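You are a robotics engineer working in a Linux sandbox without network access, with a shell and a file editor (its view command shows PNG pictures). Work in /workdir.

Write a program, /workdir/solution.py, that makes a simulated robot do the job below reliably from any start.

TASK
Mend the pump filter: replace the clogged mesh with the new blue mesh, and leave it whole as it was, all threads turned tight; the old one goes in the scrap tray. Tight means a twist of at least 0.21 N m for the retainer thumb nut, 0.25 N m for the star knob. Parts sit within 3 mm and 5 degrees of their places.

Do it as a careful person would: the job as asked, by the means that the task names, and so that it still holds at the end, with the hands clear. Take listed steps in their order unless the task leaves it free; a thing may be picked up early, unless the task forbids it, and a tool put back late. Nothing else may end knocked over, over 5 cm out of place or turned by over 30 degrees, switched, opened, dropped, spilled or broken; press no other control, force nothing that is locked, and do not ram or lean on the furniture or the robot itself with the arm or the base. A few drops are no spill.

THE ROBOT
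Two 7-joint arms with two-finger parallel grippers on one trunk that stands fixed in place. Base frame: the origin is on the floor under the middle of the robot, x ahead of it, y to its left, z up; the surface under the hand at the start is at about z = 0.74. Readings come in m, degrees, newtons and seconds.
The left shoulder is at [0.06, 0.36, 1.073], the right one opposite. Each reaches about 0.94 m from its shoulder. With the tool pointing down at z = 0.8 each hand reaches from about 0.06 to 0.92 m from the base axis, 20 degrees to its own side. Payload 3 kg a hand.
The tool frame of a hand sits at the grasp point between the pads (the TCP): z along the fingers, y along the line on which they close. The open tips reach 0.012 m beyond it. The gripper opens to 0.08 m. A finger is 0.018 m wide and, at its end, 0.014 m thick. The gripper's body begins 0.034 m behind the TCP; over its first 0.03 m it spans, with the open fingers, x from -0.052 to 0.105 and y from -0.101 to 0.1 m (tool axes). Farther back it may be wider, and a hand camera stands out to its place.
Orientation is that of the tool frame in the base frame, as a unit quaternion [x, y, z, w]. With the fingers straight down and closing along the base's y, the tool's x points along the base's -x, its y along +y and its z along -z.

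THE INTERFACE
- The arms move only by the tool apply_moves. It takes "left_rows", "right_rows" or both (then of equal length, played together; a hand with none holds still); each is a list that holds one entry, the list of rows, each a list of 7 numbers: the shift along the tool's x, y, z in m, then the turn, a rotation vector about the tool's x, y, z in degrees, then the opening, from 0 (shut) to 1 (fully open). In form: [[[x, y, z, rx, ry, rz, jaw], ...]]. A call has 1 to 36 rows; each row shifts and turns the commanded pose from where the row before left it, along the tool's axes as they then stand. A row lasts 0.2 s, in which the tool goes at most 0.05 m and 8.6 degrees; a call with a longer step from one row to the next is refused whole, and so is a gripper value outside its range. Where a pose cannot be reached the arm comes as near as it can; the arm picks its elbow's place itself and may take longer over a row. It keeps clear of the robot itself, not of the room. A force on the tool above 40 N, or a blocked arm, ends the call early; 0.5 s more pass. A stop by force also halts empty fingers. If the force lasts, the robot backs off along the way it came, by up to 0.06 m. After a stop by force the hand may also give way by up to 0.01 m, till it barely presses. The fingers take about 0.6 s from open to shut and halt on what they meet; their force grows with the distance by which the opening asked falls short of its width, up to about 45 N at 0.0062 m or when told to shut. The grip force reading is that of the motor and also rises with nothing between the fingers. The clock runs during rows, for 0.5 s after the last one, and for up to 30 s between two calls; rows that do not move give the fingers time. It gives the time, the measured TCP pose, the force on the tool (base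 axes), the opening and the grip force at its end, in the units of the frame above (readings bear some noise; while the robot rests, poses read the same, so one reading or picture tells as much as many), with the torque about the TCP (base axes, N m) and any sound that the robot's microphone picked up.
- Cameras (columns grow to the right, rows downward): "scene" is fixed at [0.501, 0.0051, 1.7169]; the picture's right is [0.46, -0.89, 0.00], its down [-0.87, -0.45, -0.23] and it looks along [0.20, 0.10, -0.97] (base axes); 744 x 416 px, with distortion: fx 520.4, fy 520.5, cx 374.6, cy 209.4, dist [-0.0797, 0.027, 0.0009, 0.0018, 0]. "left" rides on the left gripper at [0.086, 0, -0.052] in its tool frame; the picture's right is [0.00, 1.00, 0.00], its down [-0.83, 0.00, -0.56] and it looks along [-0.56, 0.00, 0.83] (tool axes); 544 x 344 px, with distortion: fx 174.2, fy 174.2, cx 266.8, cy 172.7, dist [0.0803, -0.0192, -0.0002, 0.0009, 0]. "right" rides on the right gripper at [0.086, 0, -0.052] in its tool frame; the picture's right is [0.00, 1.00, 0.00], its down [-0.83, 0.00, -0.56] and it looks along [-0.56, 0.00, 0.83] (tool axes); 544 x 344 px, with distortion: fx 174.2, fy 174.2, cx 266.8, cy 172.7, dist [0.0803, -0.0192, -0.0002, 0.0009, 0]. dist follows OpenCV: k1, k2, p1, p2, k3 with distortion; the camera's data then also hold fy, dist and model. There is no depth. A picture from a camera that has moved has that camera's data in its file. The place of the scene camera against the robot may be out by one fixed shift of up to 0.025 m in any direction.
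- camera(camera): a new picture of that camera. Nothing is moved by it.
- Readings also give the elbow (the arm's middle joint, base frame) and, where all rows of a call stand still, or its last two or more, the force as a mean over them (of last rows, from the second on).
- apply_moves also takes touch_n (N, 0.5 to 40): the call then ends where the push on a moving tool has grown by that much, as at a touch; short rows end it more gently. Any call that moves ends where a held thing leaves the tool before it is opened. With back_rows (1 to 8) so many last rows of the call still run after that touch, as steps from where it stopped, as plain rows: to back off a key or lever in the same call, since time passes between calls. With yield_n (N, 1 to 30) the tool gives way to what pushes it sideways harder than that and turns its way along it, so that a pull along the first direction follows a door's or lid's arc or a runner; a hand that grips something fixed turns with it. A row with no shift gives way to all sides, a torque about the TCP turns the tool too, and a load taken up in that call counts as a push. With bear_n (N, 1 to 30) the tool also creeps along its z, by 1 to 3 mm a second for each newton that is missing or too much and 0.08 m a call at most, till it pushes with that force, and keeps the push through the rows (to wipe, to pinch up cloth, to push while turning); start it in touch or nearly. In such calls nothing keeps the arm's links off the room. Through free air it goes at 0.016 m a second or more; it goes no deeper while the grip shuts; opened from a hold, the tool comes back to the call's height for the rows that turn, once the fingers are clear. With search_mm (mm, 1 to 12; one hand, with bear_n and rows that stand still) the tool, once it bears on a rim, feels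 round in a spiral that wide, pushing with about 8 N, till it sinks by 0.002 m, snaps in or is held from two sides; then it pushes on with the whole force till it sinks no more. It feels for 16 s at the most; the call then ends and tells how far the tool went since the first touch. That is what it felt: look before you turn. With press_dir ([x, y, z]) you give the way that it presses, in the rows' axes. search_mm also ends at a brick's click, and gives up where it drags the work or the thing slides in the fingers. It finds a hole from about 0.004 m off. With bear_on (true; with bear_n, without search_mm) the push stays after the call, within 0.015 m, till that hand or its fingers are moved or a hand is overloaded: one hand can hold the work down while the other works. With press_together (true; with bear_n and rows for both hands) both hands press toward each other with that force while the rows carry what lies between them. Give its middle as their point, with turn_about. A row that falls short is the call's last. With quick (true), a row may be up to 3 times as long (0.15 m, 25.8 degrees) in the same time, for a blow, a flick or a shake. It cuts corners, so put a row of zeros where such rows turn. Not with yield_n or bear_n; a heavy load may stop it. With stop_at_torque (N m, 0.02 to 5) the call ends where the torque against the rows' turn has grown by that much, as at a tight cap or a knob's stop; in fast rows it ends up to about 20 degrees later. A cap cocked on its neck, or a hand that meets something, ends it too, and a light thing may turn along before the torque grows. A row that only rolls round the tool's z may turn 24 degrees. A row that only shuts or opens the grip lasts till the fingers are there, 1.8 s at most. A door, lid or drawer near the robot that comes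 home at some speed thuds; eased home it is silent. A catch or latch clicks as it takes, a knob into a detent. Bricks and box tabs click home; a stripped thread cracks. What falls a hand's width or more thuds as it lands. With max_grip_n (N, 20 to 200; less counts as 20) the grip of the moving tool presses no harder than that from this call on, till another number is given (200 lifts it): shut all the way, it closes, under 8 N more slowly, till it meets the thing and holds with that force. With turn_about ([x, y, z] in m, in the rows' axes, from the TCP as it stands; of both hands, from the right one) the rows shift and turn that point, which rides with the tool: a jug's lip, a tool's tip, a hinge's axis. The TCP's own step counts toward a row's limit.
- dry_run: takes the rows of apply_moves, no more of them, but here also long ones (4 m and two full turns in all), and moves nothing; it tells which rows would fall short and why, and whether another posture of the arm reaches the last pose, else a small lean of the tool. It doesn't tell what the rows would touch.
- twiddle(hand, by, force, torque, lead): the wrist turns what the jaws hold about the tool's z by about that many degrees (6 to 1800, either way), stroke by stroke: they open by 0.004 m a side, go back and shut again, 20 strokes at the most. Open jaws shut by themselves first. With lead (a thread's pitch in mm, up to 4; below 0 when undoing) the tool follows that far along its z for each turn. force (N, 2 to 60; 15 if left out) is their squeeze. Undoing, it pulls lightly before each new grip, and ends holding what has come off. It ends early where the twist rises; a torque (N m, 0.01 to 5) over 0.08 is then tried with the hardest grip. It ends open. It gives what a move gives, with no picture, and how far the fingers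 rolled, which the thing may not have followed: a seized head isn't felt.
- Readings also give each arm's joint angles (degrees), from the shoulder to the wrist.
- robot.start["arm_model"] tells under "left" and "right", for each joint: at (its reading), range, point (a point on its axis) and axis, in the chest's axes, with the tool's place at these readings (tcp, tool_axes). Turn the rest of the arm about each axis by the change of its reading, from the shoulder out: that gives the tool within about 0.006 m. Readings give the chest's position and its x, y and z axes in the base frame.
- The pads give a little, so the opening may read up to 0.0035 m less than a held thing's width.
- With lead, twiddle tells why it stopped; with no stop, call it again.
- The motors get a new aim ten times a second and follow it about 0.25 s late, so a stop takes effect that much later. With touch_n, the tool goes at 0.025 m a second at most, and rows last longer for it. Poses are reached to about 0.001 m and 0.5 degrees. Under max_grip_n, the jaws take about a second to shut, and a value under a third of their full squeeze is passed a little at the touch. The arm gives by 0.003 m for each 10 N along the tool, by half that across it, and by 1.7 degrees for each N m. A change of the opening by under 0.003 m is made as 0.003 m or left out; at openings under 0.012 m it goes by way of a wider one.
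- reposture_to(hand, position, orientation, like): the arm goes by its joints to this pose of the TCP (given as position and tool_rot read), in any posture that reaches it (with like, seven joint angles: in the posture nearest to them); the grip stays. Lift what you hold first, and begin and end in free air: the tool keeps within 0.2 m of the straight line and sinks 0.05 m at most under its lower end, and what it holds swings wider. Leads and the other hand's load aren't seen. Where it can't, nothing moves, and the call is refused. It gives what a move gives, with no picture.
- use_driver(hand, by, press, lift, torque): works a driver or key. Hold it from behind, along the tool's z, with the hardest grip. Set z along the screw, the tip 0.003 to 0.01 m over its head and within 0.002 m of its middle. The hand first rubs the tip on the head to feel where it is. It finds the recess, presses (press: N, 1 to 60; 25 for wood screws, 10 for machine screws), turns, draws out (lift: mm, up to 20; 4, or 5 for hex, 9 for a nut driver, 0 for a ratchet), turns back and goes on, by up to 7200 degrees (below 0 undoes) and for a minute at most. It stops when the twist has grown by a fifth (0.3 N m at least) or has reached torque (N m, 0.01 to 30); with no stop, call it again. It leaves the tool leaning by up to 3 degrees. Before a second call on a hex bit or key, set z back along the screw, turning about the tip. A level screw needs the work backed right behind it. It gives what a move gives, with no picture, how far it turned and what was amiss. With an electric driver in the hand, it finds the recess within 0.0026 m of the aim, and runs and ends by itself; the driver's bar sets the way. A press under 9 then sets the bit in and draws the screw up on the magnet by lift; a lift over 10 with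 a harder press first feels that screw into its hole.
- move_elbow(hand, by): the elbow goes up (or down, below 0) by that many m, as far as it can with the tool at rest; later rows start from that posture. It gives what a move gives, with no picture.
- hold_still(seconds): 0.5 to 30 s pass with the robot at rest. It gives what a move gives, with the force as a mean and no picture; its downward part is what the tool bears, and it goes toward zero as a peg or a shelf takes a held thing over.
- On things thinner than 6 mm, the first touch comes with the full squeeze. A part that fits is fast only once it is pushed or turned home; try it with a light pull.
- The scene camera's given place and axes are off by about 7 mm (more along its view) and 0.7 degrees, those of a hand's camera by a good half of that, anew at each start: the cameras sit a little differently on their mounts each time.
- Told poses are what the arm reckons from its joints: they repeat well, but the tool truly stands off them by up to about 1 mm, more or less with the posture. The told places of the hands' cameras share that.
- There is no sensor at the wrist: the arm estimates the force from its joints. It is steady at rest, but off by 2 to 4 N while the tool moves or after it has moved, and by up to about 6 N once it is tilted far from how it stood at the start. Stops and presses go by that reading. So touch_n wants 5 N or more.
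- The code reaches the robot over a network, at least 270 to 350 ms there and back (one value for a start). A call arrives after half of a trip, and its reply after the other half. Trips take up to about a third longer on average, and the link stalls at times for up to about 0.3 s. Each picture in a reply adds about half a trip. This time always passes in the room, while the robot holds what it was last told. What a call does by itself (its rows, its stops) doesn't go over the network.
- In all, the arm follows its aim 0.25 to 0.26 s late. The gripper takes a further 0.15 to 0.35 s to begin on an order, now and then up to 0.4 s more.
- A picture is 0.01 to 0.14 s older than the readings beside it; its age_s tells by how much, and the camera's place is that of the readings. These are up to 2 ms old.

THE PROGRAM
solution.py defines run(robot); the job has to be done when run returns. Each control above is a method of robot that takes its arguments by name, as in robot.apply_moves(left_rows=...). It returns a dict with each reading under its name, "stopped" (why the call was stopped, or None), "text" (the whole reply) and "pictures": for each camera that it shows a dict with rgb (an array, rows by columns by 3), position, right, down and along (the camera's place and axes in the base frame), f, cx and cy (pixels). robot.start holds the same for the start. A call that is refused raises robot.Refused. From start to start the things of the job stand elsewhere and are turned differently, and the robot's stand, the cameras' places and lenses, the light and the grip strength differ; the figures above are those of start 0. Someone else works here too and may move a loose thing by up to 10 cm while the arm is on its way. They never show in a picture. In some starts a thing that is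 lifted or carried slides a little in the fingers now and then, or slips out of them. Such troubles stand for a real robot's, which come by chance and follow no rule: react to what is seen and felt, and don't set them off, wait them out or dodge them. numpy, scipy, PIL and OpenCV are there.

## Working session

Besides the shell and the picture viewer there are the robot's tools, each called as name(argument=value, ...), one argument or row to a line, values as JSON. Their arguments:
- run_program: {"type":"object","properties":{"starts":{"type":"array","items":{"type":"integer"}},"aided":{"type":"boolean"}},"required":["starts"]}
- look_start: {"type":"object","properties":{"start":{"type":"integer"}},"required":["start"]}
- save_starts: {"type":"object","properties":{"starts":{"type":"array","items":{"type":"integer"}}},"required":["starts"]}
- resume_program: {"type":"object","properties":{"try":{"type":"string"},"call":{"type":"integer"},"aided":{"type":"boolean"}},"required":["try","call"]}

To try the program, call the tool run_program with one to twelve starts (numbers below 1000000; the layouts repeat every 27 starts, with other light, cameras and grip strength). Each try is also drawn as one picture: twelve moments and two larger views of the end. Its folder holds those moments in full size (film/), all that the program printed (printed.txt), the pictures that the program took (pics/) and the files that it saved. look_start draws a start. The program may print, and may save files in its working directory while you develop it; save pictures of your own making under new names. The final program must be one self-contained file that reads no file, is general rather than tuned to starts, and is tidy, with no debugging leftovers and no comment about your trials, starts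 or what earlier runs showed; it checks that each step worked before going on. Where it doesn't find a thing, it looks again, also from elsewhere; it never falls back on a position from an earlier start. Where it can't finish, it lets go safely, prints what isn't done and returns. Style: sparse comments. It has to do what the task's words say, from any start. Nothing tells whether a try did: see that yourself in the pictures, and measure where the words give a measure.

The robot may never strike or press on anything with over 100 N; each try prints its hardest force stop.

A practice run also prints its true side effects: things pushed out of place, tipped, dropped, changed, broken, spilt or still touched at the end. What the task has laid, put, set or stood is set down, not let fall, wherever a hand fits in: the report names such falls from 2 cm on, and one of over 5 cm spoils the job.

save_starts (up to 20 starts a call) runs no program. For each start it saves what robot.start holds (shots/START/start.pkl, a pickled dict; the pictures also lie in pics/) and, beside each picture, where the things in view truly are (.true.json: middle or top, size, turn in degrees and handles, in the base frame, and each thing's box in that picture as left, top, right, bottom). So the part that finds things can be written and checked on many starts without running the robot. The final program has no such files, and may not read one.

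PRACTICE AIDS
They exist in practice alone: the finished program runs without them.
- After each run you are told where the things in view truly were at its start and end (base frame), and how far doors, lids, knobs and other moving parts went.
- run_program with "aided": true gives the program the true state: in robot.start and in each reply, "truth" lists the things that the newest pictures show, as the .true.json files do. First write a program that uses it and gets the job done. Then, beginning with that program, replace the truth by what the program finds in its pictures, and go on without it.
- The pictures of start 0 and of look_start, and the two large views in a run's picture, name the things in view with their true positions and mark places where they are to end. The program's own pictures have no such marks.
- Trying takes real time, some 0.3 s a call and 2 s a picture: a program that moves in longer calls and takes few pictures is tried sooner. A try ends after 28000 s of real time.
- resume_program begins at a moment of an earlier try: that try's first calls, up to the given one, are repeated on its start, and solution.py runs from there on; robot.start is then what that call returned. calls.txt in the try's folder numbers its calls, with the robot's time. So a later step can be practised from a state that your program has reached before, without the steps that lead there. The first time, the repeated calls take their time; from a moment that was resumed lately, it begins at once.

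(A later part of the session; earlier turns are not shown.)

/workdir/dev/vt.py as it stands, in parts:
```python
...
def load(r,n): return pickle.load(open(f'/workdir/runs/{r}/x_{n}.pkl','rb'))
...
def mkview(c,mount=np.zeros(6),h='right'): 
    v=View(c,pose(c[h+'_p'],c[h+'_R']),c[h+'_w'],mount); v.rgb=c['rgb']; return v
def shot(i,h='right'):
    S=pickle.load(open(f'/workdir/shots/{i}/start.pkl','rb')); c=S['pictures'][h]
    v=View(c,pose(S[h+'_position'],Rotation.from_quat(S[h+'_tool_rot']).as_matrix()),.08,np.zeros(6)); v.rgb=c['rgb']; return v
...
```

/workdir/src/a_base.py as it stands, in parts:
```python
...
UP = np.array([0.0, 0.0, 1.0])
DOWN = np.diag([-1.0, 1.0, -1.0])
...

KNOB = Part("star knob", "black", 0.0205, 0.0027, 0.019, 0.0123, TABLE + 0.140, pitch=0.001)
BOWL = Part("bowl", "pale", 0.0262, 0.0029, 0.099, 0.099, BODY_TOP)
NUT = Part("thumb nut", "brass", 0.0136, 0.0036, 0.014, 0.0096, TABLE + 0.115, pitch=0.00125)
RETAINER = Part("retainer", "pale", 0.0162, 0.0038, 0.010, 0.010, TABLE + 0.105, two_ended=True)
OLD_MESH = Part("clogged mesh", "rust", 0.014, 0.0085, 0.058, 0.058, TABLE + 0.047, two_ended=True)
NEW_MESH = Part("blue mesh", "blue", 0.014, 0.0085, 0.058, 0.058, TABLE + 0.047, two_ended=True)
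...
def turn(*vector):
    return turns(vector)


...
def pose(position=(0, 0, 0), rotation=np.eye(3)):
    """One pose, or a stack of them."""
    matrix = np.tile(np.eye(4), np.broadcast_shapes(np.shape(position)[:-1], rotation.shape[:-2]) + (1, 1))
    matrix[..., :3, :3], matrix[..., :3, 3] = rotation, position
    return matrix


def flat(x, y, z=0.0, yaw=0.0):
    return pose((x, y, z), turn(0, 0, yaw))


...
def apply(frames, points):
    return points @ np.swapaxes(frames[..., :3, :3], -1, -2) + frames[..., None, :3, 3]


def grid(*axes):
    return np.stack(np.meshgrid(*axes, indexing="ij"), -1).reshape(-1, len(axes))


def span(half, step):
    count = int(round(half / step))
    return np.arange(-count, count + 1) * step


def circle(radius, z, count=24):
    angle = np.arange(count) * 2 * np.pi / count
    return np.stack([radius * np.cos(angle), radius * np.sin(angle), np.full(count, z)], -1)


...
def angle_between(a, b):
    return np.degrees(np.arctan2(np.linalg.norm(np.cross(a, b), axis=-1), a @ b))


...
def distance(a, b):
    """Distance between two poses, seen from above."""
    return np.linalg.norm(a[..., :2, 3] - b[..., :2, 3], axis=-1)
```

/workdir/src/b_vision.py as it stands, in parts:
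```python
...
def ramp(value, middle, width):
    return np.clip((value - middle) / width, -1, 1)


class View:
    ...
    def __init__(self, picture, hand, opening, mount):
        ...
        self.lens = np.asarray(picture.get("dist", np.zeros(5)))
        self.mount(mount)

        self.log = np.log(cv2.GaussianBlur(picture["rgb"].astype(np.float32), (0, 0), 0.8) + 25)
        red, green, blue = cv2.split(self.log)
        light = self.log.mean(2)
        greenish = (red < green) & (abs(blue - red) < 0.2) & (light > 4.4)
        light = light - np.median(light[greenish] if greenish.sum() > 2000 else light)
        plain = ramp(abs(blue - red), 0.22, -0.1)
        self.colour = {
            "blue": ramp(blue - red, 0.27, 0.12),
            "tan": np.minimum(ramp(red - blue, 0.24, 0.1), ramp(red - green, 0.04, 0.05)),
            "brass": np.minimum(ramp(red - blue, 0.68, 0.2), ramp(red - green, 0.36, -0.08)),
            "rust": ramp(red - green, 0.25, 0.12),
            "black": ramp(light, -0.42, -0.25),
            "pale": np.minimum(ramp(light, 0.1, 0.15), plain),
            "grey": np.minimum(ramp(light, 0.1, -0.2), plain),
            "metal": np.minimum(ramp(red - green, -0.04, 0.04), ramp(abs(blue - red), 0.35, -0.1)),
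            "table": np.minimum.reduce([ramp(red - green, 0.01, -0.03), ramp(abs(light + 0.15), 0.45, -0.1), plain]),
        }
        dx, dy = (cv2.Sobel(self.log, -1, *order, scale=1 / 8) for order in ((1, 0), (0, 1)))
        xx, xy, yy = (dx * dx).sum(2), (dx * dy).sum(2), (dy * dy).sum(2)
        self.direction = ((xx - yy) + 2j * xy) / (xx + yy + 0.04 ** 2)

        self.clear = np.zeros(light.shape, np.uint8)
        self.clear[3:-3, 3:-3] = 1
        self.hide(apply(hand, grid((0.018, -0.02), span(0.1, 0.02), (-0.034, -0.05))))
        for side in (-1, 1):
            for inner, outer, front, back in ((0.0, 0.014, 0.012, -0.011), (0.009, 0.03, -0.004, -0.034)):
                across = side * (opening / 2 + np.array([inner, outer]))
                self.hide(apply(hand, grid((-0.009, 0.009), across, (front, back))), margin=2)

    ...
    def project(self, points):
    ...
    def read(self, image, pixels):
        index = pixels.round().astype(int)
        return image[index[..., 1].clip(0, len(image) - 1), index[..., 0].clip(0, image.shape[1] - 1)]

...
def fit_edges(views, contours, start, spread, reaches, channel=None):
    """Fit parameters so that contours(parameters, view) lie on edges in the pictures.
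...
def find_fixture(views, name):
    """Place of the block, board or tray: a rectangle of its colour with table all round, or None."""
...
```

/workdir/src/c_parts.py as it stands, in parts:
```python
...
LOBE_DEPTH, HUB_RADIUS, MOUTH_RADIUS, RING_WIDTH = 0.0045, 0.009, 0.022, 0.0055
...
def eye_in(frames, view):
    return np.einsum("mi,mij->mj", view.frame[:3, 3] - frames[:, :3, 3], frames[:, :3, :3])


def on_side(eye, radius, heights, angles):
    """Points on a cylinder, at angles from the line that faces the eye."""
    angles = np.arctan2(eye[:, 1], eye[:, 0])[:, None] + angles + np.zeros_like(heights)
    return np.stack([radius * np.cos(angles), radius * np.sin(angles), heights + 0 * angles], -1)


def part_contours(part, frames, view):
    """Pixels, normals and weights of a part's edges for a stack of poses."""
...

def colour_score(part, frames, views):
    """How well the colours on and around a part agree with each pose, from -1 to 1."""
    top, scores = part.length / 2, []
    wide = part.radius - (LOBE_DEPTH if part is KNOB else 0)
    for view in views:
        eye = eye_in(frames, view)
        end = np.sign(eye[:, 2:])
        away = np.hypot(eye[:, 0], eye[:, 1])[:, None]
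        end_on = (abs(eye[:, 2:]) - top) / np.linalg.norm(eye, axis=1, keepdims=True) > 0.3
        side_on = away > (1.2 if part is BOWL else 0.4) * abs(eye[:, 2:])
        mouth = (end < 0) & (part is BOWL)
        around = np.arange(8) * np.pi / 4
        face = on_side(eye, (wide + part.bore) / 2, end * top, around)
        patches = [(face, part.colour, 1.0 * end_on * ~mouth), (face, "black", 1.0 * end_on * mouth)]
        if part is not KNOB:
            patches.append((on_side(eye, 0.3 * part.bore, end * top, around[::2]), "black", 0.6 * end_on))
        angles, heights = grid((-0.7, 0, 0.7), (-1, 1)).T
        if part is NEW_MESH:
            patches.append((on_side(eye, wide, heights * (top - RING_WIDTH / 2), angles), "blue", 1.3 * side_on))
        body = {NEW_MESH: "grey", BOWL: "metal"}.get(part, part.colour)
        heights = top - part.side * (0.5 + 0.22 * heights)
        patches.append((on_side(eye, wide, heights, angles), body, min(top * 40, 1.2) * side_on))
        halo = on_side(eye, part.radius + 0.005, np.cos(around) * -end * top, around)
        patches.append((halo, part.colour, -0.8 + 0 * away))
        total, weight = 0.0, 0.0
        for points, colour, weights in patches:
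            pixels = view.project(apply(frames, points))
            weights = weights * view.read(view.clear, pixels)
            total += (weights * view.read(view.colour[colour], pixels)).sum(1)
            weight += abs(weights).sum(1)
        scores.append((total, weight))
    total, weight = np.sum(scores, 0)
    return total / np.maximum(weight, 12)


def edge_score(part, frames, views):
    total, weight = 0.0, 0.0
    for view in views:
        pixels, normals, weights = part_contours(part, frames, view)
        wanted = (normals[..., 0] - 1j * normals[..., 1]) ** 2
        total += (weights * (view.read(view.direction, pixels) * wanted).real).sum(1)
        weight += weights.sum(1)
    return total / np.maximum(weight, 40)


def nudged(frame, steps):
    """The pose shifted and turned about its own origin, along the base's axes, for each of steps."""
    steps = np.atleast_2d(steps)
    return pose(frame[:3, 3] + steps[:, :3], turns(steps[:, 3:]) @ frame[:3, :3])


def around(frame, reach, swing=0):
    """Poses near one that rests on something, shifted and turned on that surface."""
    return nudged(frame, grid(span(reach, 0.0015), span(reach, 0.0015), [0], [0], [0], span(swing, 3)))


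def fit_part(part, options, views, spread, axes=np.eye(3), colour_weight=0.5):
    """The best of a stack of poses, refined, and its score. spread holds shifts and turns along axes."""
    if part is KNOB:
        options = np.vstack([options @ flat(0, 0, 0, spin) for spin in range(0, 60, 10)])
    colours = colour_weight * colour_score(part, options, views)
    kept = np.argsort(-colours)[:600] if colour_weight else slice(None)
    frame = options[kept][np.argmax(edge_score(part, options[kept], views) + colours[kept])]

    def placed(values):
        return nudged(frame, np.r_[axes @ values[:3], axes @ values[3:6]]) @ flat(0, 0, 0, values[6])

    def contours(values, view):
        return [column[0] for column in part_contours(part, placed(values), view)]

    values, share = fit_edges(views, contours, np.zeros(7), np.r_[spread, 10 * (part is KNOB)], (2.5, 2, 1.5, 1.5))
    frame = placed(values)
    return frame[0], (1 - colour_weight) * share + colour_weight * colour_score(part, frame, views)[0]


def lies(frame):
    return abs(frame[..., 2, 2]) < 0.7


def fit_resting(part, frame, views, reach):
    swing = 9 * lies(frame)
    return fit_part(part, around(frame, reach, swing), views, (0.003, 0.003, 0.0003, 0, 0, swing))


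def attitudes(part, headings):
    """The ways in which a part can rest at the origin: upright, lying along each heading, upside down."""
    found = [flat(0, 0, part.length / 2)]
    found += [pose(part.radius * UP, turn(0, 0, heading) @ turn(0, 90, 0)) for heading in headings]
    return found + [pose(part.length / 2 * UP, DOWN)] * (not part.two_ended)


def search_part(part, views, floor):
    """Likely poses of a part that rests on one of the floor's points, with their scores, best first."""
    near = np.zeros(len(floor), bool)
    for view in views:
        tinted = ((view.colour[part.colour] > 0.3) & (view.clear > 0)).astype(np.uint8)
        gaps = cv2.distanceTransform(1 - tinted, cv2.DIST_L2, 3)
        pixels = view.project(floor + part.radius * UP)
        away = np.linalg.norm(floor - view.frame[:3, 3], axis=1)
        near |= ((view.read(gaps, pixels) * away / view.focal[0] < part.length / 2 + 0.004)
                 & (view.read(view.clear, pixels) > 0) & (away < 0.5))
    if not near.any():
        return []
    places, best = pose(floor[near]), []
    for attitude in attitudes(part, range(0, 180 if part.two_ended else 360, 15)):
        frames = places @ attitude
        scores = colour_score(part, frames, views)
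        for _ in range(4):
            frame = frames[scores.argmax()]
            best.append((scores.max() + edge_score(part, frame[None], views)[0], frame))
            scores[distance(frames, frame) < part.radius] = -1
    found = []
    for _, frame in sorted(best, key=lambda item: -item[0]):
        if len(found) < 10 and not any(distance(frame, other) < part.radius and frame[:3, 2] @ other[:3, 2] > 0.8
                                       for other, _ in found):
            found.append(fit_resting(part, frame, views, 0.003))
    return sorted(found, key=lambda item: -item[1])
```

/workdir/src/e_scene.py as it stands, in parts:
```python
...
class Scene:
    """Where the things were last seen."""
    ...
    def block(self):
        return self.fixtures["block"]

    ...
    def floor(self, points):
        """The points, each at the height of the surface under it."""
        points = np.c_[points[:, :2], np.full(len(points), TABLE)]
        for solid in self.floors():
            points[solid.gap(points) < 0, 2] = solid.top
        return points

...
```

View /workdir/tmp/m1.png

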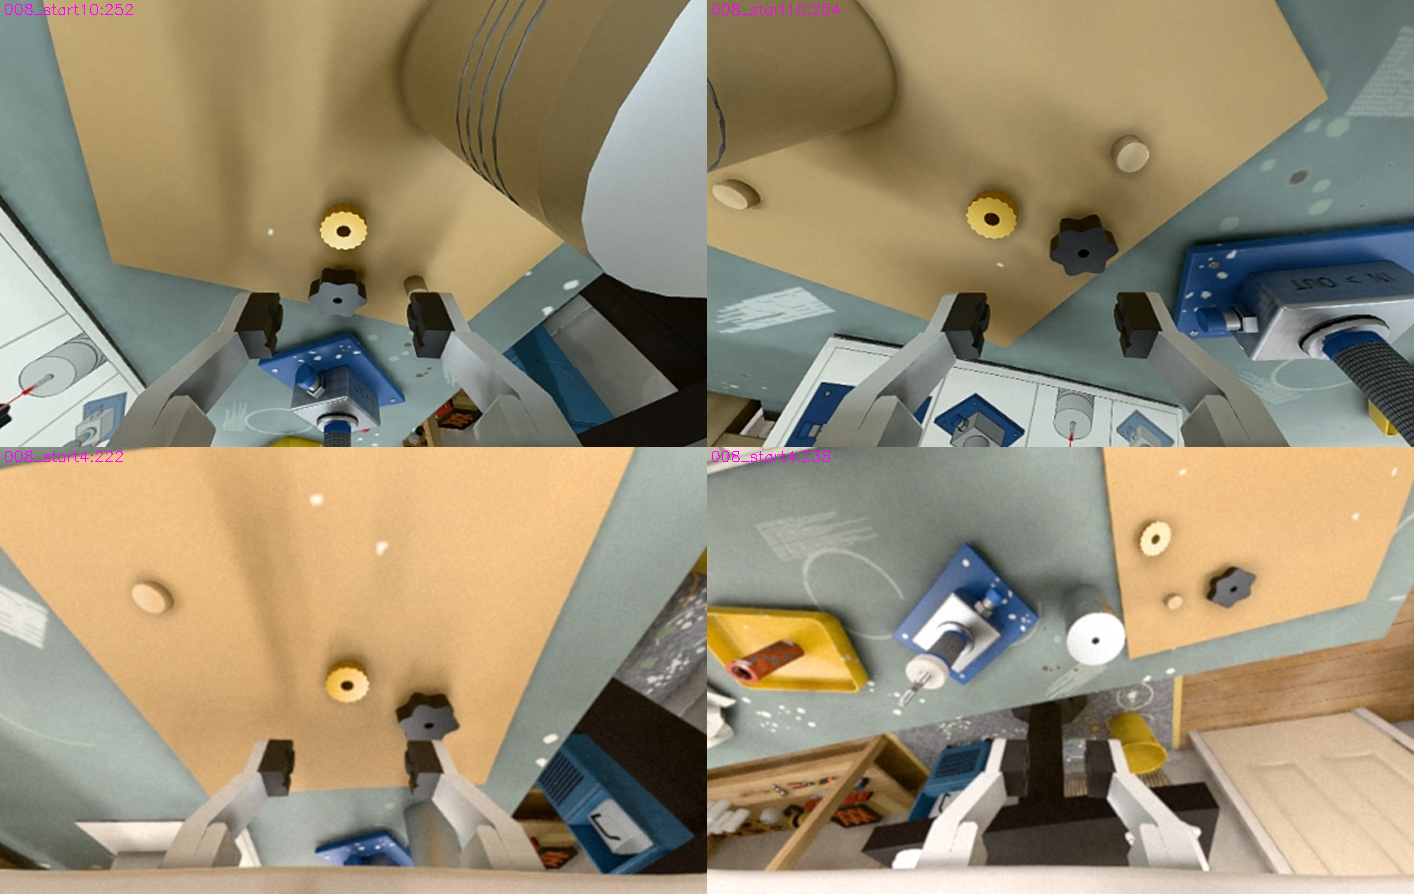

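```bash
cd /workdir; cat > dev/ds.py <<'E'
from vt import *
import vt, glob, re, os
vt.VERB=False
NAMES={KNOB:'star knob',BOWL:'filter bowl',NUT:'retainer thumb nut',RETAINER:'mesh retainer',NEW_MESH:'blue mesh',OLD_MESH:'clogged mesh'}
def mounts(run):
    M={'right':np.zeros(6),'left':np.zeros(6)}
    if not run.startswith('006'):
        for m in re.finditer(r'^mount (\w+) \[(.*?)\] \[(.*?)\]',open(f'/workdir/runs/{run}/log.txt').read(),re.M):
            M[m[1]]=np.r_[np.array(m[2].split(),float)/1000,np.array(m[3].split(),float)]
    else: M['right']=pickle.load(open('/workdir/tmp/mounts.pkl','rb'))[run]
    return M
def things(c):
    t=c.get('truth') or []; t=t['things'] if isinstance(t,dict) else t
    return {x['name']:x for x in t}
def pics(run):
    M=mounts(run); known={}
    S=pickle.load(open('/workdir/shots/%d/start.pkl'%(int(run.split('start')[1])%27),'rb'))
    for f in sorted(glob.glob(f'/workdir/runs/{run}/x_*.pkl'),key=os.path.getmtime):
        c=pickle.load(open(f,'rb')); h=c.get('side','right'); T=things(c); known.update(T)
        yield os.path.basename(f)[2:-4],c,h,M[h],T,dict(known)
def view_of(run,n):
    c=pickle.load(open(f'/workdir/runs/{run}/x_{n}.pkl' if isinstance(n,str) else f'/workdir/runs/{run}/x_{n:03d}.pkl','rb')); h=c.get('side','right')
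    return mkview(c,mounts(run)[h],h),things(c)
def scene_of(known):
    sc=Scene()
    for k,n in (('block','pump filter block'),('board','parts board'),('tray','scrap tray')):
        if n in known: sc.fixtures[k]=flat(*known[n]['centre'][:2],0,known[n]['yaw'])
    return sc
def resting(T,part,c,h):
    t=T.get(NAMES[part])
    if t is None or t['foot_top_z'][0]>.752 or np.linalg.norm(np.array(t['centre'])-c[h+'_p'])<part.length/2+.012: return None
    return t
def true_frames(part,t):
    p=np.array(t['centre'])
    if t['tilt']<20: return flat(*p)[None]
    if t['tilt']>160: return pose(p,DOWN if not part.two_ended else np.eye(3))[None]
    return np.array([pose(p,turn(0,0,a)@turn(0,90,0)) for a in range(0,360,5)])
E
cat > dev/t8.py <<'E'
# colours of part faces / sides / holes in the data
from ds import *
rows={}
for run in sys.argv[1:]:
  for n,c,h,m,T,known in pics(run):
    v=None
    for part in NAMES:
        t=resting(T,part,c,h)
        if not t or t['tilt']>20: continue
        v=v or mkview(c,m,h); f=true_frames(part,t)[0]
        px=v.project(f[:3,3]); d=np.linalg.norm(f[:3,3]-v.frame[:3,3])
        if not v.read(v.clear,px) or d>.4 or abs(px-v.centre).max()>200: continue
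        f,share=fit_part(part,around(f,.003),[v],(.002,.002,.0003,0,0,0),colour_weight=0)
        L=v.log-np.median(v.log.reshape(-1,3),0).mean()*0
        face=v.read(L,v.project(apply(f,circle((part.radius-.002+part.bore)/2,part.length/2,8)))); face=np.median(face,0)
        hole=v.read(L,v.project(apply(f,circle(.3*part.bore,part.length/2,4)))).mean()
        rows.setdefault((part.name,run),[]).append([d,share,edge_score(part,f[None],[v])[0],colour_score(part,f[None],[v])[0],face[0]-face[2],face[0]-face[1],face.mean(),face.mean()-hole])
print('dist share edge colour r-b r-g light hole')
for k in sorted(rows):
    a=np.array(rows[k]); print('%-12s %-11s %2d'%(k[0],k[1],len(a)),np.percentile(a,10,0),np.percentile(a,90,0)[4:])
E
cd dev; time python3 t8.py 008_start0 008_start2 008_start4 008_start10 006_start17 006_start26
```

```text
dist share edge colour r-b r-g light hole
blue mesh    006_start17 25 [ 0.22  0.64  0.74  0.49 -1.04 -0.61  4.53  1.08] [-0.63 -0.3   4.87  1.52]
blue mesh    008_start0  30 [ 0.17  0.49  0.71  0.7  -1.02 -0.56  4.84  1.11] [-0.69 -0.33  5.1   1.56]
blue mesh    008_start10 12 [ 0.16  0.73  0.79  0.76 -0.99 -0.53  4.73  1.09] [-0.71 -0.32  5.08  1.63]
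blue mesh    008_start2  20 [ 0.17  0.6   0.76  0.64 -1.01 -0.56  4.77  1.09] [-0.67 -0.31  5.05  1.7 ]
blue mesh    008_start4  16 [ 0.17  0.59  0.78  0.4  -0.95 -0.5   4.92  1.12] [-0.41 -0.17  5.24  1.59]
bowl         006_start17  6 [ 0.15  0.83  0.71  0.11  0.04 -0.    4.63 -0.06] [0.29 0.08 5.49 1.43]
bowl         006_start26  2 [ 0.16  0.86  0.8   0.66 -0.01 -0.03  5.33  1.29] [ 0.02 -0.03  5.58  1.76]
bowl         008_start0   3 [ 0.19  0.69  0.77  0.17 -0.07 -0.06  5.1   0.49] [-0.04 -0.05  5.41  1.5 ]
bowl         008_start10 13 [ 0.1   0.7   0.59  0.21 -0.06 -0.05  5.   -0.03] [ 0.07 -0.    5.43  1.5 ]
bowl         008_start2   9 [ 0.19  0.86  0.83  0.04 -0.04 -0.04  5.07  0.54] [ 0.08 -0.    5.57  1.47]
bowl         008_start4  13 [ 0.23  0.75  0.69  0.49  0.   -0.    5.42  0.6 ] [0.05 0.02 5.63 1.76]
clogged mesh 006_start17  2 [0.29 0.67 0.74 0.67 0.82 0.56 4.43 0.54] [0.95 0.59 4.69 0.82]
clogged mesh 006_start26  2 [0.28 0.71 0.91 0.63 0.6  0.39 4.78 1.15] [0.81 0.5  5.04 1.29]
clogged mesh 008_start0  17 [0.16 0.49 0.8  0.74 0.7  0.5  4.86 1.12] [0.84 0.56 5.12 1.41]
clogged mesh 008_start10  1 [0.22 0.79 0.8  0.57 0.58 0.43 4.84 0.75] [0.58 0.43 4.84 0.75]
clogged mesh 008_start2   1 [0.17 0.97 0.92 0.85 0.85 0.56 4.82 1.18] [0.85 0.56 4.82 1.18]
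clogged mesh 008_start4   2 [0.19 0.57 0.75 0.66 0.7  0.49 4.97 1.19] [0.84 0.59 5.01 1.39]
retainer     006_start17  5 [0.14 0.92 0.9  0.68 0.1  0.02 5.44 0.97] [0.11 0.02 5.54 1.18]
retainer     006_start26  5 [ 0.14  0.93  0.91  0.83  0.06 -0.01  5.46  0.97] [0.08 0.   5.51 1.27]
retainer     008_start0  15 [ 0.2   0.79  0.81  0.64 -0.05 -0.06  5.54  0.66] [-0.02 -0.03  5.62  1.28]
retainer     008_start10 14 [ 0.14  0.84  0.8   0.61 -0.04 -0.04  5.48  1.01] [-0.01 -0.03  5.6   1.45]
retainer     008_start2   4 [ 0.15  0.93  0.8   0.48  0.01 -0.03  5.5   0.71] [ 0.02 -0.03  5.54  1.15]
retainer     008_start4   6 [ 0.15  0.93  0.9   0.74  0.02 -0.    5.57  0.84] [0.07 0.03 5.63 1.09]
star knob    006_start17 31 [ 0.19  0.84  0.76  0.36  0.01 -0.01  4.03  0.34] [0.15 0.03 4.56 0.93]
star knob    006_start26 31 [ 0.18  0.88  0.74  0.05  0.08 -0.02  3.97  0.49] [0.19 0.04 4.86 1.16]
star knob    008_start0   8 [ 0.18  0.49  0.5   0.33 -0.13 -0.1   4.24  0.13] [-0.03 -0.08  4.71  1.1 ]
star knob    008_start10 39 [ 0.15  0.89  0.79 -0.02 -0.1  -0.07  4.19  0.78] [-0.02 -0.04  4.8   1.46]
star knob    008_start2  35 [ 0.15  0.9   0.79  0.27 -0.05 -0.07  4.03  0.45] [-0.01 -0.04  4.63  1.29]
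star knob    008_start4  10 [0.16 0.86 0.84 0.46 0.03 0.02 4.21 0.67] [0.2  0.09 4.86 1.15]
thumb nut    006_start17  3 [0.14 0.87 0.85 0.45 0.99 0.19 4.61 0.92] [1.31 0.21 5.07 1.58]
thumb nut    006_start26  9 [0.14 0.84 0.82 0.6  0.84 0.16 4.48 0.78] [1.34 0.2  5.24 1.5 ]
thumb nut    008_start0   1 [0.15 0.82 0.9  0.23 0.43 0.05 5.47 1.47] [0.43 0.05 5.47 1.47]
thumb nut    008_start10 19 [0.14 0.9  0.78 0.18 0.65 0.12 4.78 1.05] [1.07 0.18 5.32 1.49]
thumb nut    008_start2   7 [0.15 0.83 0.82 0.25 0.54 0.11 4.38 0.8 ] [1.36 0.19 5.34 1.46]
thumb nut    008_start4  12 [0.13 0.78 0.69 0.36 0.65 0.18 4.82 0.9 ] [1.24 0.23 5.35 1.45]
real	0m38.034s
user	0m34.686s
sys	0m3.011s
```

```bash
cd /workdir; python3 - <<'E'
s=open('src/b_vision.py').read()
a=s.index("        plain = ramp(abs(blue - red), 0.22, -0.1)"); b=s.index("        self.clear = np.zeros(")
s=s[:a]+'''        plain = ramp(abs(blue - red), 0.27, -0.1)
        dx, dy = (cv2.Sobel(self.log, -1, *order, scale=1 / 8) for order in ((1, 0), (0, 1)))
        xx, xy, yy = (dx * dx).sum(2), (dx * dy).sum(2), (dy * dy).sum(2)
        self.direction = ((xx - yy) + 2j * xy) / (xx + yy + 0.04 ** 2)
        spot = cv2.morphologyEx(light, cv2.MORPH_BLACKHAT, np.ones((13, 13), np.uint8))
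        self.colour = {
            "blue": ramp(blue - red, 0.27, 0.12),
            "tan": np.minimum(ramp(red - blue, 0.24, 0.1), ramp(red - green, 0.04, 0.05)),
            "brass": np.minimum(ramp(red - blue, 0.22, 0.1), ramp(red - green, 0.33, -0.08)),
            "rust": ramp(red - green, 0.28, 0.1),
            "dark": np.minimum(ramp(light, 0.0, -0.25), plain),
            "pale": np.minimum(ramp(light, -0.05, 0.2), plain),
            "metal": ramp(blue - red, 0.25, -0.1) * 0.5,
            "hole": cv2.dilate(np.maximum(ramp(spot, 0.3, 0.15), ramp(light, -0.7, -0.25)), None),
            "edge": cv2.dilate(ramp(np.sqrt(xx + yy), 0.05, 0.03), None),
            "table": np.minimum.reduce([ramp(red - green, 0.01, -0.03), ramp(abs(light + 0.15), 0.45, -0.1),
                                        ramp(abs(blue - red), 0.22, -0.1)]),
        }

'''+s[b:]
open('src/b_vision.py','w').write(s)
s=open('src/a_base.py').read()
s=s.replace('"star knob", "black"','"star knob", "dark"')
open('src/a_base.py','w').write(s)
s=open('src/c_parts.py').read()
a=s.index("def colour_score("); b=s.index("def edge_score(")
s=s[:a]+'''def colour_score(part, frames, views):
    """How well the colours on a part agree with each pose, from -1 to 1."""
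    top, total, weight = part.length / 2, 0.0, 0.0
    wide = part.radius - (LOBE_DEPTH if part is KNOB else 0)
    all_round = np.arange(8) * np.pi / 4
    angles, heights = grid((-0.7, 0, 0.7), (-1, 1)).T
    for view in views:
        eye = eye_in(frames, view)
        end = np.sign(eye[:, 2:])
        end_on = (abs(eye[:, 2:]) - top) / np.linalg.norm(eye, axis=1, keepdims=True) > 0.3
        side_on = np.hypot(eye[:, :1], eye[:, 1:2]) > 0.4 * abs(eye[:, 2:])
        mouth = (end < 0) & (part is BOWL)
        face = on_side(eye, (wide + part.bore) / 2, end * top, all_round)
        side = on_side(eye, wide, top - part.side * (0.5 + 0.22 * heights), angles)
        patches = [
            (face, part.colour, 1.0 * end_on * ~mouth),
            (on_side(eye, 0.3 * part.bore, end * top, all_round[::2]), "hole", 1.0 * end_on),
            (side, {NEW_MESH: "dark", BOWL: "metal"}.get(part, part.colour), min(top * 40, 1.2) * side_on),
            (on_side(eye, part.radius, np.cos(all_round).round() * -end * top, all_round), "edge", 0.8 * end ** 2),
        ]
        if part is NEW_MESH:
            patches.append((on_side(eye, wide, heights * (top - RING_WIDTH / 2), angles), "blue", 1.3 * side_on))
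        for points, colour, weights in patches:
            pixels = view.project(apply(frames, points))
            weights = weights * view.read(view.clear, pixels)
            total += (weights * view.read(view.colour[colour], pixels)).sum(1)
            weight += weights.sum(1)
    return total / np.maximum(weight, 14)


'''+s[b:]
a=s.index("def fit_part("); b=s.index("def lies(")
s=s[:a]+'''def rank(part, options, views, count):
    """The poses that agree best by colour, and how well they agree by colour and edges."""
    colours = colour_score(part, options, views)
    kept = np.argsort(-colours)[:count]
    options, colours = options[kept], colours[kept]
    if part is KNOB:
        options = np.vstack([options @ flat(0, 0, 0, spin) for spin in range(0, 60, 12)])
        colours = np.tile(colours, 5)
    return options, edge_score(part, options, views) + 0.5 * colours


def fit_part(part, options, views, spread, axes=np.eye(3)):
    """The best of a stack of poses, refined, and its score. spread holds shifts and turns along axes."""
    options, scores = rank(part, options, views, 300)
    frame = options[scores.argmax()]

    def placed(values):
        return nudged(frame, np.r_[axes @ values[:3], axes @ values[3:6]]) @ flat(0, 0, 0, values[6])

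    def contours(values, view):
        return [column[0] for column in part_contours(part, placed(values), view)]

    values, share = fit_edges(views, contours, np.zeros(7), np.r_[spread, 10 * (part is KNOB)], (2.5, 2, 1.5, 1.5))
    frames = placed(values)
    return frames[0], (share + edge_score(part, frames, views)[0] + colour_score(part, frames, views)[0]) / 3


'''+s[b:]
a=s.index("def search_part(")
s=s[:a]+'''def search_part(part, views, floor):
    """Likely poses of a part that rests on one of the floor's points, with their scores, best first."""
    near = np.zeros(len(floor), bool)
    for view in views:
        marked = (view.colour[part.colour] > 0) & (view.colour["edge"] > 0) if part is not BOWL else view.colour["edge"] > 0
        gaps = cv2.distanceTransform(1 - (marked * view.clear), cv2.DIST_L2, 3)
        pixels = view.project(floor + part.radius * UP)
        away = np.linalg.norm(floor - view.frame[:3, 3], axis=1)
        near |= ((view.read(gaps, pixels) * away / view.focal[0] < part.radius + part.length / 3)
                 & (view.read(view.clear, pixels) > 0) & (away < 0.45))
    if not near.any():
        return []
    best = []
    for attitude in attitudes(part, range(0, 180 if part.two_ended else 360, 15 if part.length > 0.03 else 30)):
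        frames, scores = rank(part, pose(floor[near]) @ attitude, views, 150 if lies(attitude) else 500)
        for _ in range(4):
            best.append((scores.max() - 0.1 * lies(attitude), frames[scores.argmax()]))
            scores[distance(frames, best[-1][1]) < part.radius] = -1
    found = []
    for _, frame in sorted(best, key=lambda item: -item[0]):
        if len(found) < 8 and not any(distance(frame, other) < part.radius and frame[:3, 2] @ other[:3, 2] > 0.8
                                      for other, _ in found):
            found.append(fit_resting(part, frame, views, 0.003))
    return sorted(found, key=lambda item: -item[1])
'''
open('src/c_parts.py','w').write(s)
E
cat > dev/t9.py <<'E'
# wide search on single pictures: true score vs best false score
from ds import *
import random
random.seed(1); out=[]
step=int(sys.argv[1])
for run in sys.argv[2:]:
  for k,(n,c,h,m,T,known) in enumerate(pics(run)):
    if k%step or 'pump filter block' not in known: continue
    v=mkview(c,m,h); sc=scene_of(known)
    pts=sc.floor(grid(span(.3,.004),span(.55,.004))+sc.block[:2,3]-(.05,.1)); pts=pts[distance(pose(pts),sc.block)>.03]
    pts=pts[(np.hypot(pts[:,0]-.06,abs(pts[:,1])-.36)<.9)]
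    for part in NAMES:
        t=resting(T,part,c,h)
        if not t: continue
        p=np.array(t['centre']); px=v.project(p); d=np.linalg.norm(p-v.frame[:3,3])
        if not v.read(v.clear,px) or d>.42 or (abs(px-v.centre)>(230,150)).any(): continue
        t0=time.time(); F=search_part(part,[v],pts); dt=time.time()-t0
        def ok(f): return np.linalg.norm(f[:3,3]-p)<.009 and (abs(angle_between(f[:3,2],UP)-t['tilt'])<30 or part.two_ended and abs(180-angle_between(f[:3,2],UP)-t['tilt'])<30)
        good=[s for f,s in F if ok(f)]; bad=[(s,f) for f,s in F if not ok(f)]
        out.append((part.name,run,n,d,t['tilt'],max(good,default=-1),bad[0][0] if bad else -1,np.linalg.norm(bad[0][1][:3,3]-p) if bad else 0,bad[0][1][2,2] if bad else 0,dt))
for name in sorted({o[0] for o in out}):
    O=[o for o in out if o[0]==name]; a=np.array([o[3:] for o in O])
    print('%-12s n %d true p10/50 %s false p50/90/max %s time %.1f'%(name,len(O),np.percentile(a[:,2],(10,50)),np.percentile(a[:,3],(50,90,100)),a[:,-1].mean()))
    for o in O:
        if o[5]<o[6]+.03: print('     %s:%s d %.2f tilt %d true %.2f false %.2f at %.3f z %.0f'%o[1:9])
E
cd dev; (python3 t9.py 4 008_start0 008_start2 006_start26 > ../tmp/a.txt &  python3 t9.py 4 008_start4 008_start10 006_start4 > ../tmp/b.txt; wait); cat ../tmp/a.txt ../tmp/b.txt
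```

```text
blue mesh    n 23 true p10/50 [-1.    0.74] false p50/90/max [0.52 0.7  0.76] time 0.6
     008_start2:019 d 0.17 tilt 0 true -1.00 false 0.75 at 0.009 z 1
     008_start2:087 d 0.22 tilt 0 true -1.00 false 0.76 at 0.012 z 1
     006_start26:ret_up d 0.24 tilt 90 true -1.00 false 0.58 at 0.013 z 0
     006_start26:old_lean3 d 0.24 tilt 90 true -1.00 false 0.71 at 0.013 z 0
     006_start26:nut_turn2 d 0.25 tilt 90 true -1.00 false 0.67 at 0.307 z 0
bowl         n 4 true p10/50 [0.73 0.85] false p50/90/max [0.7  0.72 0.73] time 1.6
     008_start0:088 d 0.19 tilt 0 true 0.69 false 0.67 at 0.003 z -1
clogged mesh n 13 true p10/50 [0.72 0.75] false p50/90/max [0.5  0.67 0.7 ] time 0.4
retainer     n 9 true p10/50 [0.82 0.9 ] false p50/90/max [0.62 0.74 0.75] time 0.5
star knob    n 19 true p10/50 [-1.    0.85] false p50/90/max [0.65 0.75 0.76] time 1.4
     008_start2:249 d 0.18 tilt 0 true -1.00 false 0.75 at 0.011 z 1
     008_start2:387 d 0.15 tilt 0 true -1.00 false 0.75 at 0.010 z 1
     008_start2:402 d 0.15 tilt 0 true -1.00 false 0.76 at 0.010 z 1
     008_start2:458 d 0.15 tilt 0 true -1.00 false 0.74 at 0.010 z 1
     006_start26:ret_up d 0.36 tilt 0 true -1.00 false 0.75 at 0.016 z 1
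thumb nut    n 5 true p10/50 [-1. -1.] false p50/90/max [0.72 0.84 0.87] time 0.6
     008_start2:167 d 0.18 tilt 0 true -1.00 false 0.67 at 0.012 z 0
     008_start2:217 d 0.18 tilt 0 true -1.00 false 0.65 at 0.203 z 0
     008_start2:249 d 0.15 tilt 0 true -1.00 false 0.87 at 0.010 z 1
     006_start26:nut_parked1 d 0.13 tilt 0 true 0.66 false 0.72 at 0.280 z 0
blue mesh    n 20 true p10/50 [-1.    0.72] false p50/90/max [0.49 0.86 0.89] time 0.6
     008_start4:178 d 0.17 tilt 0 true -1.00 false 0.73 at 0.009 z 1
     008_start10:011 d 0.25 tilt 0 true -1.00 false 0.89 at 0.010 z 1
     008_start10:090 d 0.27 tilt 0 true 0.88 false 0.88 at 0.014 z 1
     008_start10:143 d 0.19 tilt 0 true -1.00 false 0.56 at 0.026 z 1
bowl         n 17 true p10/50 [-1.   0.7] false p50/90/max [0.61 0.73 0.74] time 1.5
     008_start4:178 d 0.23 tilt 0 true -1.00 false 0.55 at 0.245 z 0
     008_start4:224 d 0.29 tilt 0 true 0.68 false 0.72 at 0.212 z 0
     008_start10:156 d 0.39 tilt 0 true -1.00 false 0.72 at 0.229 z -1
     008_start10:267 d 0.10 tilt 0 true 0.47 false 0.52 at 0.375 z 0
     006_start4:ret_up d 0.32 tilt 89 true -1.00 false 0.72 at 0.011 z 0
     006_start4:nut_turn2 d 0.35 tilt 89 true -1.00 false 0.48 at 0.026 z -1
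clogged mesh n 5 true p10/50 [0.79 0.81] false p50/90/max [0.66 0.69 0.69] time 0.4
retainer     n 6 true p10/50 [0.79 0.87] false p50/90/max [0.59 0.67 0.68] time 0.5
star knob    n 17 true p10/50 [-1.    0.84] false p50/90/max [0.62 0.66 0.79] time 1.3
     008_start10:143 d 0.16 tilt 0 true -1.00 false 0.57 at 0.251 z -1
     008_start10:156 d 0.27 tilt 0 true -1.00 false 0.79 at 0.413 z 0
     008_start10:182 d 0.24 tilt 0 true -1.00 false 0.63 at 0.015 z 1
     008_start10:254 d 0.15 tilt 0 true -1.00 false 0.69 at 0.010 z 1
     008_start10:267 d 0.16 tilt 0 true -1.00 false 0.62 at 0.012 z 1
     006_start4:nut_parked1 d 0.21 tilt 180 true -1.00 false 0.64 at 0.008 z 1
thumb nut    n 11 true p10/50 [-1.    0.79] false p50/90/max [0.74 0.83 0.87] time 0.6
     008_start4:238 d 0.29 tilt 0 true -1.00 false 0.67 at 0.240 z -1
     008_start10:156 d 0.32 tilt 0 true -1.00 false 0.83 at 0.018 z 1
     008_start10:182 d 0.28 tilt 0 true 0.39 false 0.67 at 0.020 z 1
     008_start10:267 d 0.14 tilt 0 true -1.00 false 0.79 at 0.009 z 1
     006_start4:nut_parked1 d 0.14 tilt 0 true -1.00 false 0.78 at 0.225 z 0
```

```bash
cd /workdir/dev; python3 - <<'E'
s=open('ds.py').read()
s=s.replace('''def scene_of(known):
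    sc=Scene()
''','''_fx={}
def scene_of(known,run=None):
    sc=Scene()
    if run:
        if run not in _fx:
            i=int(run.split('start')[1])%27; vs=[shot(i),shot(i,'left')]; _fx[run]={k:find_fixture(vs,k) for k in ('board','tray')}
            for m in re.finditer(r'^fixture (board) \\[(.*?)\\] (\\S+)',open(f'/workdir/runs/{run}/log.txt').read(),re.M): _fx[run][m[1]]=flat(*map(float,m[2].split()),0,float(m[3]))
        sc.fixtures.update(_fx[run])
''')
open('ds.py','w').write(s)
E
cat > t10.py <<'E'
# collect true and false candidates with their features
from ds import *
out=[]
step=int(sys.argv[2])
for run in sys.argv[3:]:
  for k,(n,c,h,m,T,known) in enumerate(pics(run)):
    if k%step or 'pump filter block' not in known: continue
    v=mkview(c,m,h); sc=scene_of(known,run)
    pts=sc.floor(grid(span(.3,.004),span(.55,.004))+sc.block[:2,3]-(.05,.1)); pts=pts[distance(pose(pts),sc.block)>.03]
    pts=pts[(np.hypot(pts[:,0]-.06,abs(pts[:,1])-.36)<.9)]
    for part in NAMES:
        t=resting(T,part,c,h)
        if not t: continue
        p=np.array(t['centre']); px=v.project(p); d=np.linalg.norm(p-v.frame[:3,3])
        if not v.read(v.clear,px) or d>.42 or (abs(px-v.centre)>(230,150)).any(): continue
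        F=search_part(part,[v],pts)
        def ok(f): return np.linalg.norm(f[:3,3]-p)<.008 and (abs(angle_between(f[:3,2],UP)-t['tilt'])<30 or part.two_ended and abs(180-angle_between(f[:3,2],UP)-t['tilt'])<30)
        ft,st=fit_part(part,np.vstack([around(f,.003) for f in true_frames(part,t)]),[v],(.002,.002,.0003,0,0,3*(20<t['tilt']<160)))
        out.append(dict(part=part.name,run=run,n=n,d=d,tilt=t['tilt'],true=(ft,st),found=[(f,s,ok(f),np.linalg.norm(f[:3,3]-p)) for f,s in F]))
pickle.dump(out,open(sys.argv[1],'wb'))
E
(python3 t10.py ../tmp/a.pkl 3 008_start0 008_start2 006_start26 006_start17 &  python3 t10.py ../tmp/b.pkl 3 008_start4 008_start10 006_start4; wait)
cat > t11.py <<'E'
from ds import *
O=pickle.load(open('../tmp/a.pkl','rb'))+pickle.load(open('../tmp/b.pkl','rb'))
P={p.name:p for p in NAMES}; R={}
for o in O:
    v,_=view_of(o['run'],o['n']); part=P[o['part']]
    def ft(f,s):
        e=edge_score(part,f[None],[v])[0]; c=colour_score(part,f[None],[v])[0]; return [3*s-e-c,e,c,part_contours(part,f[None],v)[2].sum()]
    R.setdefault((part.name,'true'),[]).append(ft(*o['true']))
    if not any(k for f,s,k,e in o['found']): print('missed',o['part'],o['run'],o['n'],'%.2f'%o['d'],o['tilt'],np.array(ft(*o['true'])))
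    for kind,test in (('far',lambda e:e>.03),('near',lambda e:e<=.03)):
        b=[ft(f,s) for f,s,k,e in o['found'] if not k and test(e)]
        if b: R.setdefault((part.name,kind),[]).append(max(b,key=lambda x:x[1]))
for k in sorted(R):
    a=np.array(R[k]); print('%-12s %-4s %2d'%(*k,len(a)),*[np.percentile(a,q,0) for q in ((10,30,50) if k[1]=='true' else (50,80,97))])
E
python3 t11.py
```

```text
missed star knob 008_start0 084 0.28 0 [ 0.07  0.02 -0.   69.  ]
missed star knob 008_start0 142 0.19 0 [ 0.74  0.74  0.23 39.  ]
missed retainer 008_start0 192 0.40 0 [ 0.88  0.65  0.46 41.  ]
missed blue mesh 008_start2 095 0.23 0 [  0.72   0.84   0.82 143.  ]
missed star knob 008_start2 141 0.37 0 [ 0.94  0.83  0.82 50.  ]
missed blue mesh 008_start2 141 0.27 0 [  0.68   0.81   1.   143.  ]
missed star knob 008_start2 223 0.16 0 [ 0.89  0.72  0.21 35.  ]
missed star knob 008_start2 245 0.17 0 [ 0.55  0.25 -0.05 12.  ]
missed star knob 008_start2 367 0.15 0 [ 0.94  0.92  0.77 67.  ]
missed star knob 008_start2 402 0.15 0 [ 0.94  0.91  0.77 68.  ]
missed star knob 008_start2 422 0.15 0 [ 0.99  0.89  0.9  69.  ]
missed star knob 008_start2 456 0.15 0 [ 0.91  0.92  0.85 68.  ]
missed star knob 006_start26 knob_parked1 0.13 0 [ 0.85  0.88  0.7  68.  ]
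missed star knob 006_start26 ret_up 0.36 0 [ 0.97  0.86  0.58 71.  ]
missed blue mesh 006_start26 ret_up 0.24 90 [  0.77   0.76   0.84 146.  ]
missed star knob 006_start26 ret_parked1 0.18 0 [ 0.91  0.75 -0.02 70.  ]
missed blue mesh 006_start26 old_lean4 0.26 90 [ 0.81  0.77  0.71 90.  ]
missed star knob 006_start26 bare2 0.37 0 [ 0.93  0.74  0.78 71.  ]
missed blue mesh 006_start26 bare2 0.24 90 [  0.7    0.66   0.91 143.  ]
missed star knob 006_start26 blue3 0.21 0 [ 0.88  0.88  0.78 67.  ]
missed blue mesh 006_start26 blue3 0.14 90 [  0.61   0.66   0.85 140.  ]
missed retainer 006_start17 bare2 0.41 0 [ 0.71  0.39  0.34 77.  ]
missed star knob 006_start17 blue3 0.22 0 [ 0.86  0.82  0.21 70.  ]
missed blue mesh 008_start4 015 0.17 0 [  0.74   0.84   0.69 140.  ]
missed star knob 008_start4 080 0.23 0 [ 0.86  0.89  0.77 63.  ]
missed blue mesh 008_start4 080 0.25 0 [  0.62   0.85   0.96 136.  ]
missed bowl 008_start4 178 0.23 0 [  0.9    0.81   0.86 136.  ]
missed retainer 008_start4 178 0.19 0 [ 0.92  0.93  0.92 72.  ]
missed blue mesh 008_start4 178 0.17 0 [  0.74   0.85   0.69 140.  ]
missed star knob 008_start10 147 0.18 0 [ 0.91  0.8   0.71 70.  ]
missed thumb nut 008_start10 147 0.14 0 [ 0.97  0.87  0.96 76.  ]
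missed blue mesh 008_start10 147 0.21 0 [  0.75   0.92   0.95 122.  ]
missed star knob 008_start10 156 0.27 0 [ 0.97  0.88  0.82 70.  ]
missed bowl 008_start10 156 0.39 0 [ 0.97  0.87  0.54 74.  ]
missed thumb nut 008_start10 156 0.32 0 [ 0.88  0.75  0.96 78.  ]
missed retainer 008_start10 231 0.14 0 [ 1.    0.96  0.89 75.  ]
missed star knob 008_start10 252 0.18 0 [ 0.94  0.8   0.68 71.  ]
missed thumb nut 008_start10 252 0.14 0 [ 0.96  0.87  0.94 76.  ]
missed star knob 008_start10 261 0.18 0 [ 0.97  0.81  0.7  69.  ]
missed thumb nut 008_start10 261 0.15 0 [ 0.96  0.86  0.97 76.  ]
missed star knob 006_start4 knob_parked1 0.13 0 [ 0.88  0.85  0.76 68.  ]
missed blue mesh 006_start4 knob_parked1 0.20 0 [ 0.56  0.67  0.46 87.  ]
missed bowl 006_start4 nut_parked2 0.24 89 [ 0.51  0.66  0.56 96.  ]
missed bowl 006_start4 ret_up 0.32 89 [  0.63   0.77   0.72 154.  ]
missed bowl 006_start4 old_lean4 0.30 89 [  0.71   0.75   0.77 128.  ]
missed bowl 006_start4 bare2 0.33 89 [  0.69   0.79   0.69 110.  ]
missed star knob 006_start4 nut_again 0.24 180 [ 0.71  0.79  0.18 82.  ]
blue mesh    far  63 [  0.54   0.45   0.34 106.  ] [  0.61   0.52   0.5  143.  ] [  0.71   0.61   0.67 146.  ]
blue mesh    near 38 [  0.51   0.57   0.48 143.  ] [  0.66   0.76   0.78 146.  ] [  0.77   0.86   1.   146.  ]
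blue mesh    true 63 [  0.51   0.64   0.63 111.2 ] [  0.6    0.71   0.77 140.  ] [  0.67   0.79   0.84 143.  ]
bowl         far  28 [ 0.61  0.54  0.52 79.5 ] [  0.73   0.64   0.58 100.  ] [  0.87   0.74   0.72 128.27]
bowl         near 20 [  0.7    0.66   0.67 141.5 ] [  0.75   0.74   0.8  154.  ] [  0.83   0.78   0.8  154.  ]
bowl         true 28 [ 0.51  0.63  0.51 69.5 ] [ 0.68  0.68  0.69 99.1 ] [  0.75   0.77   0.73 134.5 ]
clogged mesh far  15 [ 0.54  0.45  0.35 74.  ] [  0.6    0.47   0.55 109.  ] [  0.68   0.51   0.8  109.58]
clogged mesh near 18 [  0.51   0.49   0.55 109.  ] [  0.56   0.58   0.81 109.  ] [  0.65   0.66   0.95 110.  ]
clogged mesh true 18 [  0.49   0.77   0.85 104.  ] [  0.55   0.8    0.9  108.  ] [  0.64   0.81   0.91 109.  ]
retainer     far  16 [ 0.53  0.52  0.37 41.  ] [ 0.74  0.63  0.44 77.  ] [ 0.88  0.71  0.58 78.  ]
retainer     near 14 [ 0.52  0.58  0.73 76.  ] [ 0.63  0.68  0.85 77.  ] [ 0.85  0.78  0.94 77.61]
retainer     true 16 [ 0.76  0.72  0.67 67.  ] [ 0.86  0.85  0.9  75.  ] [ 0.93  0.89  0.92 76.  ]
star knob    far  53 [ 0.61  0.51  0.46 50.  ] [ 0.81  0.65  0.61 70.6 ] [ 1.    0.8   0.92 89.  ]
star knob    near 47 [ 0.54  0.56  0.72 69.  ] [ 0.67  0.7   0.8  87.  ] [ 0.91  0.87  0.9  89.  ]
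star knob    true 53 [ 0.76  0.72  0.22 55.6 ] [ 0.88  0.79  0.7  68.  ] [ 0.91  0.85  0.77 69.  ]
thumb nut    far  21 [ 0.62  0.55  0.7  60.  ] [ 0.8   0.73  0.9  77.  ] [ 0.92  0.78  1.   78.  ]
thumb nut    near 21 [ 0.59  0.68  0.95 76.  ] [ 0.74  0.77  0.97 77.  ] [ 0.77  0.84  0.98 78.  ]
thumb nut    true 21 [ 0.82  0.81  0.87 76.  ] [ 0.88  0.83  0.92 76.  ] [ 0.93  0.86  0.94 76.  ]
```

```bash
cd /workdir/dev; python3 - <<'E'
from ds import *
O=pickle.load(open('../tmp/a.pkl','rb'))+pickle.load(open('../tmp/b.pkl','rb'))
np.set_printoptions(precision=3)
for o in O:
    if (o['run'],o['n']) in (('008_start10','252'),('008_start2','402'),('008_start4','015'),('008_start4','178')):
        print(o['part'],o['run'],o['n'],o['true'][0][:3,3],'%.2f'%o['true'][1],[(f[:3,3],round(f[2,2]),round(float(s),2)) for f,s,k,e in o['found'][:2]])
print(scene_of({},'008_start10').fixtures['board'])
E
```

```text
star knob 008_start2 402 [ 0.806 -0.366  0.757] 0.87 [(array([ 0.802, -0.366,  0.75 ]), 1, 0.76), (array([ 0.638, -0.706,  0.761]), 0, 0.59)]
blue mesh 008_start4 015 [ 0.803 -0.338  0.777] 0.76 [(array([ 0.804, -0.333,  0.769]), 1, 0.74), (array([ 0.54 , -0.167,  0.754]), 0, 0.58)]
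bowl 008_start4 178 [ 0.68  -0.248  0.789] 0.86 [(array([ 0.919, -0.198,  0.766]), 0, 0.55), (array([ 0.686, -0.266,  0.797]), 1, 0.54)]
retainer 008_start4 178 [ 0.833 -0.459  0.753] 0.92 [(array([ 0.836, -0.461,  0.745]), 1, 0.73), (array([ 0.686, -0.171,  0.764]), 0, 0.57)]
blue mesh 008_start4 178 [ 0.803 -0.338  0.777] 0.76 [(array([ 0.805, -0.333,  0.769]), 1, 0.73), (array([ 0.743, -0.174,  0.762]), 0, 0.48)]
star knob 008_start10 252 [ 0.825 -0.198  0.757] 0.81 [(array([ 0.823, -0.181,  0.76 ]), 0, 0.59), (array([ 0.823, -0.188,  0.75 ]), 1, 0.58)]
bowl 008_start10 252 [ 0.801 -0.342  0.797] 0.51 [(array([ 0.801, -0.342,  0.789]), 1, 0.58), (array([ 0.604, -0.191,  0.79 ]), -1, 0.5)]
thumb nut 008_start10 252 [ 0.833 -0.255  0.755] 0.93 [(array([ 0.832, -0.251,  0.747]), 1, 0.73), (array([ 0.832, -0.249,  0.747]), -1, 0.72)]
[[ 0.156 -0.988  0.     0.828]
 [ 0.988  0.156  0.    -0.292]
 [ 0.     0.     1.     0.   ]
 [ 0.     0.     0.     1.   ]]
```

```bash
cd /workdir/dev; python3 - <<'E'
from ds import *
for k,(n,c,h,m,T,known) in enumerate(pics('008_start10')):
    if n=='252':
        sc=scene_of(known,'008_start10'); print(known['parts board'], sc.floor(np.array([[.825,-.198]])))
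E
grep 'truth parts' ../runs/008_start10/log.txt | head; grep 'truth parts' ../runs/008_start4/log.txt | head -5
```

```text
{'name': 'parts board', 'centre': [0.8, -0.023, 0.46], 'size': [0.26, 0.28, 0.016], 'yaw': -90.0, 'tilt': 0, 'foot_top_z': [0.452, 0.468]} [[ 0.82 -0.2   0.74]]
   truth parts board [0.827, -0.294, 0.75] yaw -98.0 tilt 0
   truth parts board [0.8, -0.023, 0.46] yaw -90.0 tilt 0
   truth parts board [0.827, -0.294, 0.75] yaw -98.0 tilt 0
   truth parts board [0.8, -0.023, 0.46] yaw -90.0 tilt 0
   truth parts board [0.827, -0.294, 0.75] yaw -98.0 tilt 0
   truth parts board [0.8, -0.023, 0.46] yaw -90.0 tilt 0
   truth parts board [0.827, -0.294, 0.75] yaw -98.0 tilt 0
   truth parts board [0.8, -0.023, 0.46] yaw -90.0 tilt 0
   truth parts board [0.827, -0.294, 0.75] yaw -98.0 tilt 0
   truth parts board [0.8, -0.023, 0.46] yaw -90.0 tilt 0
   truth parts board [0.78, -0.446, 0.75] yaw -87.0 tilt 0
   truth parts board [0.75, -0.173, 0.46] yaw -90.0 tilt 0
   truth parts board [0.78, -0.446, 0.75] yaw -87.0 tilt 0
   truth parts board [0.75, -0.173, 0.46] yaw -90.0 tilt 0
   truth parts board [0.78, -0.446, 0.75] yaw -87.0 tilt 0
```

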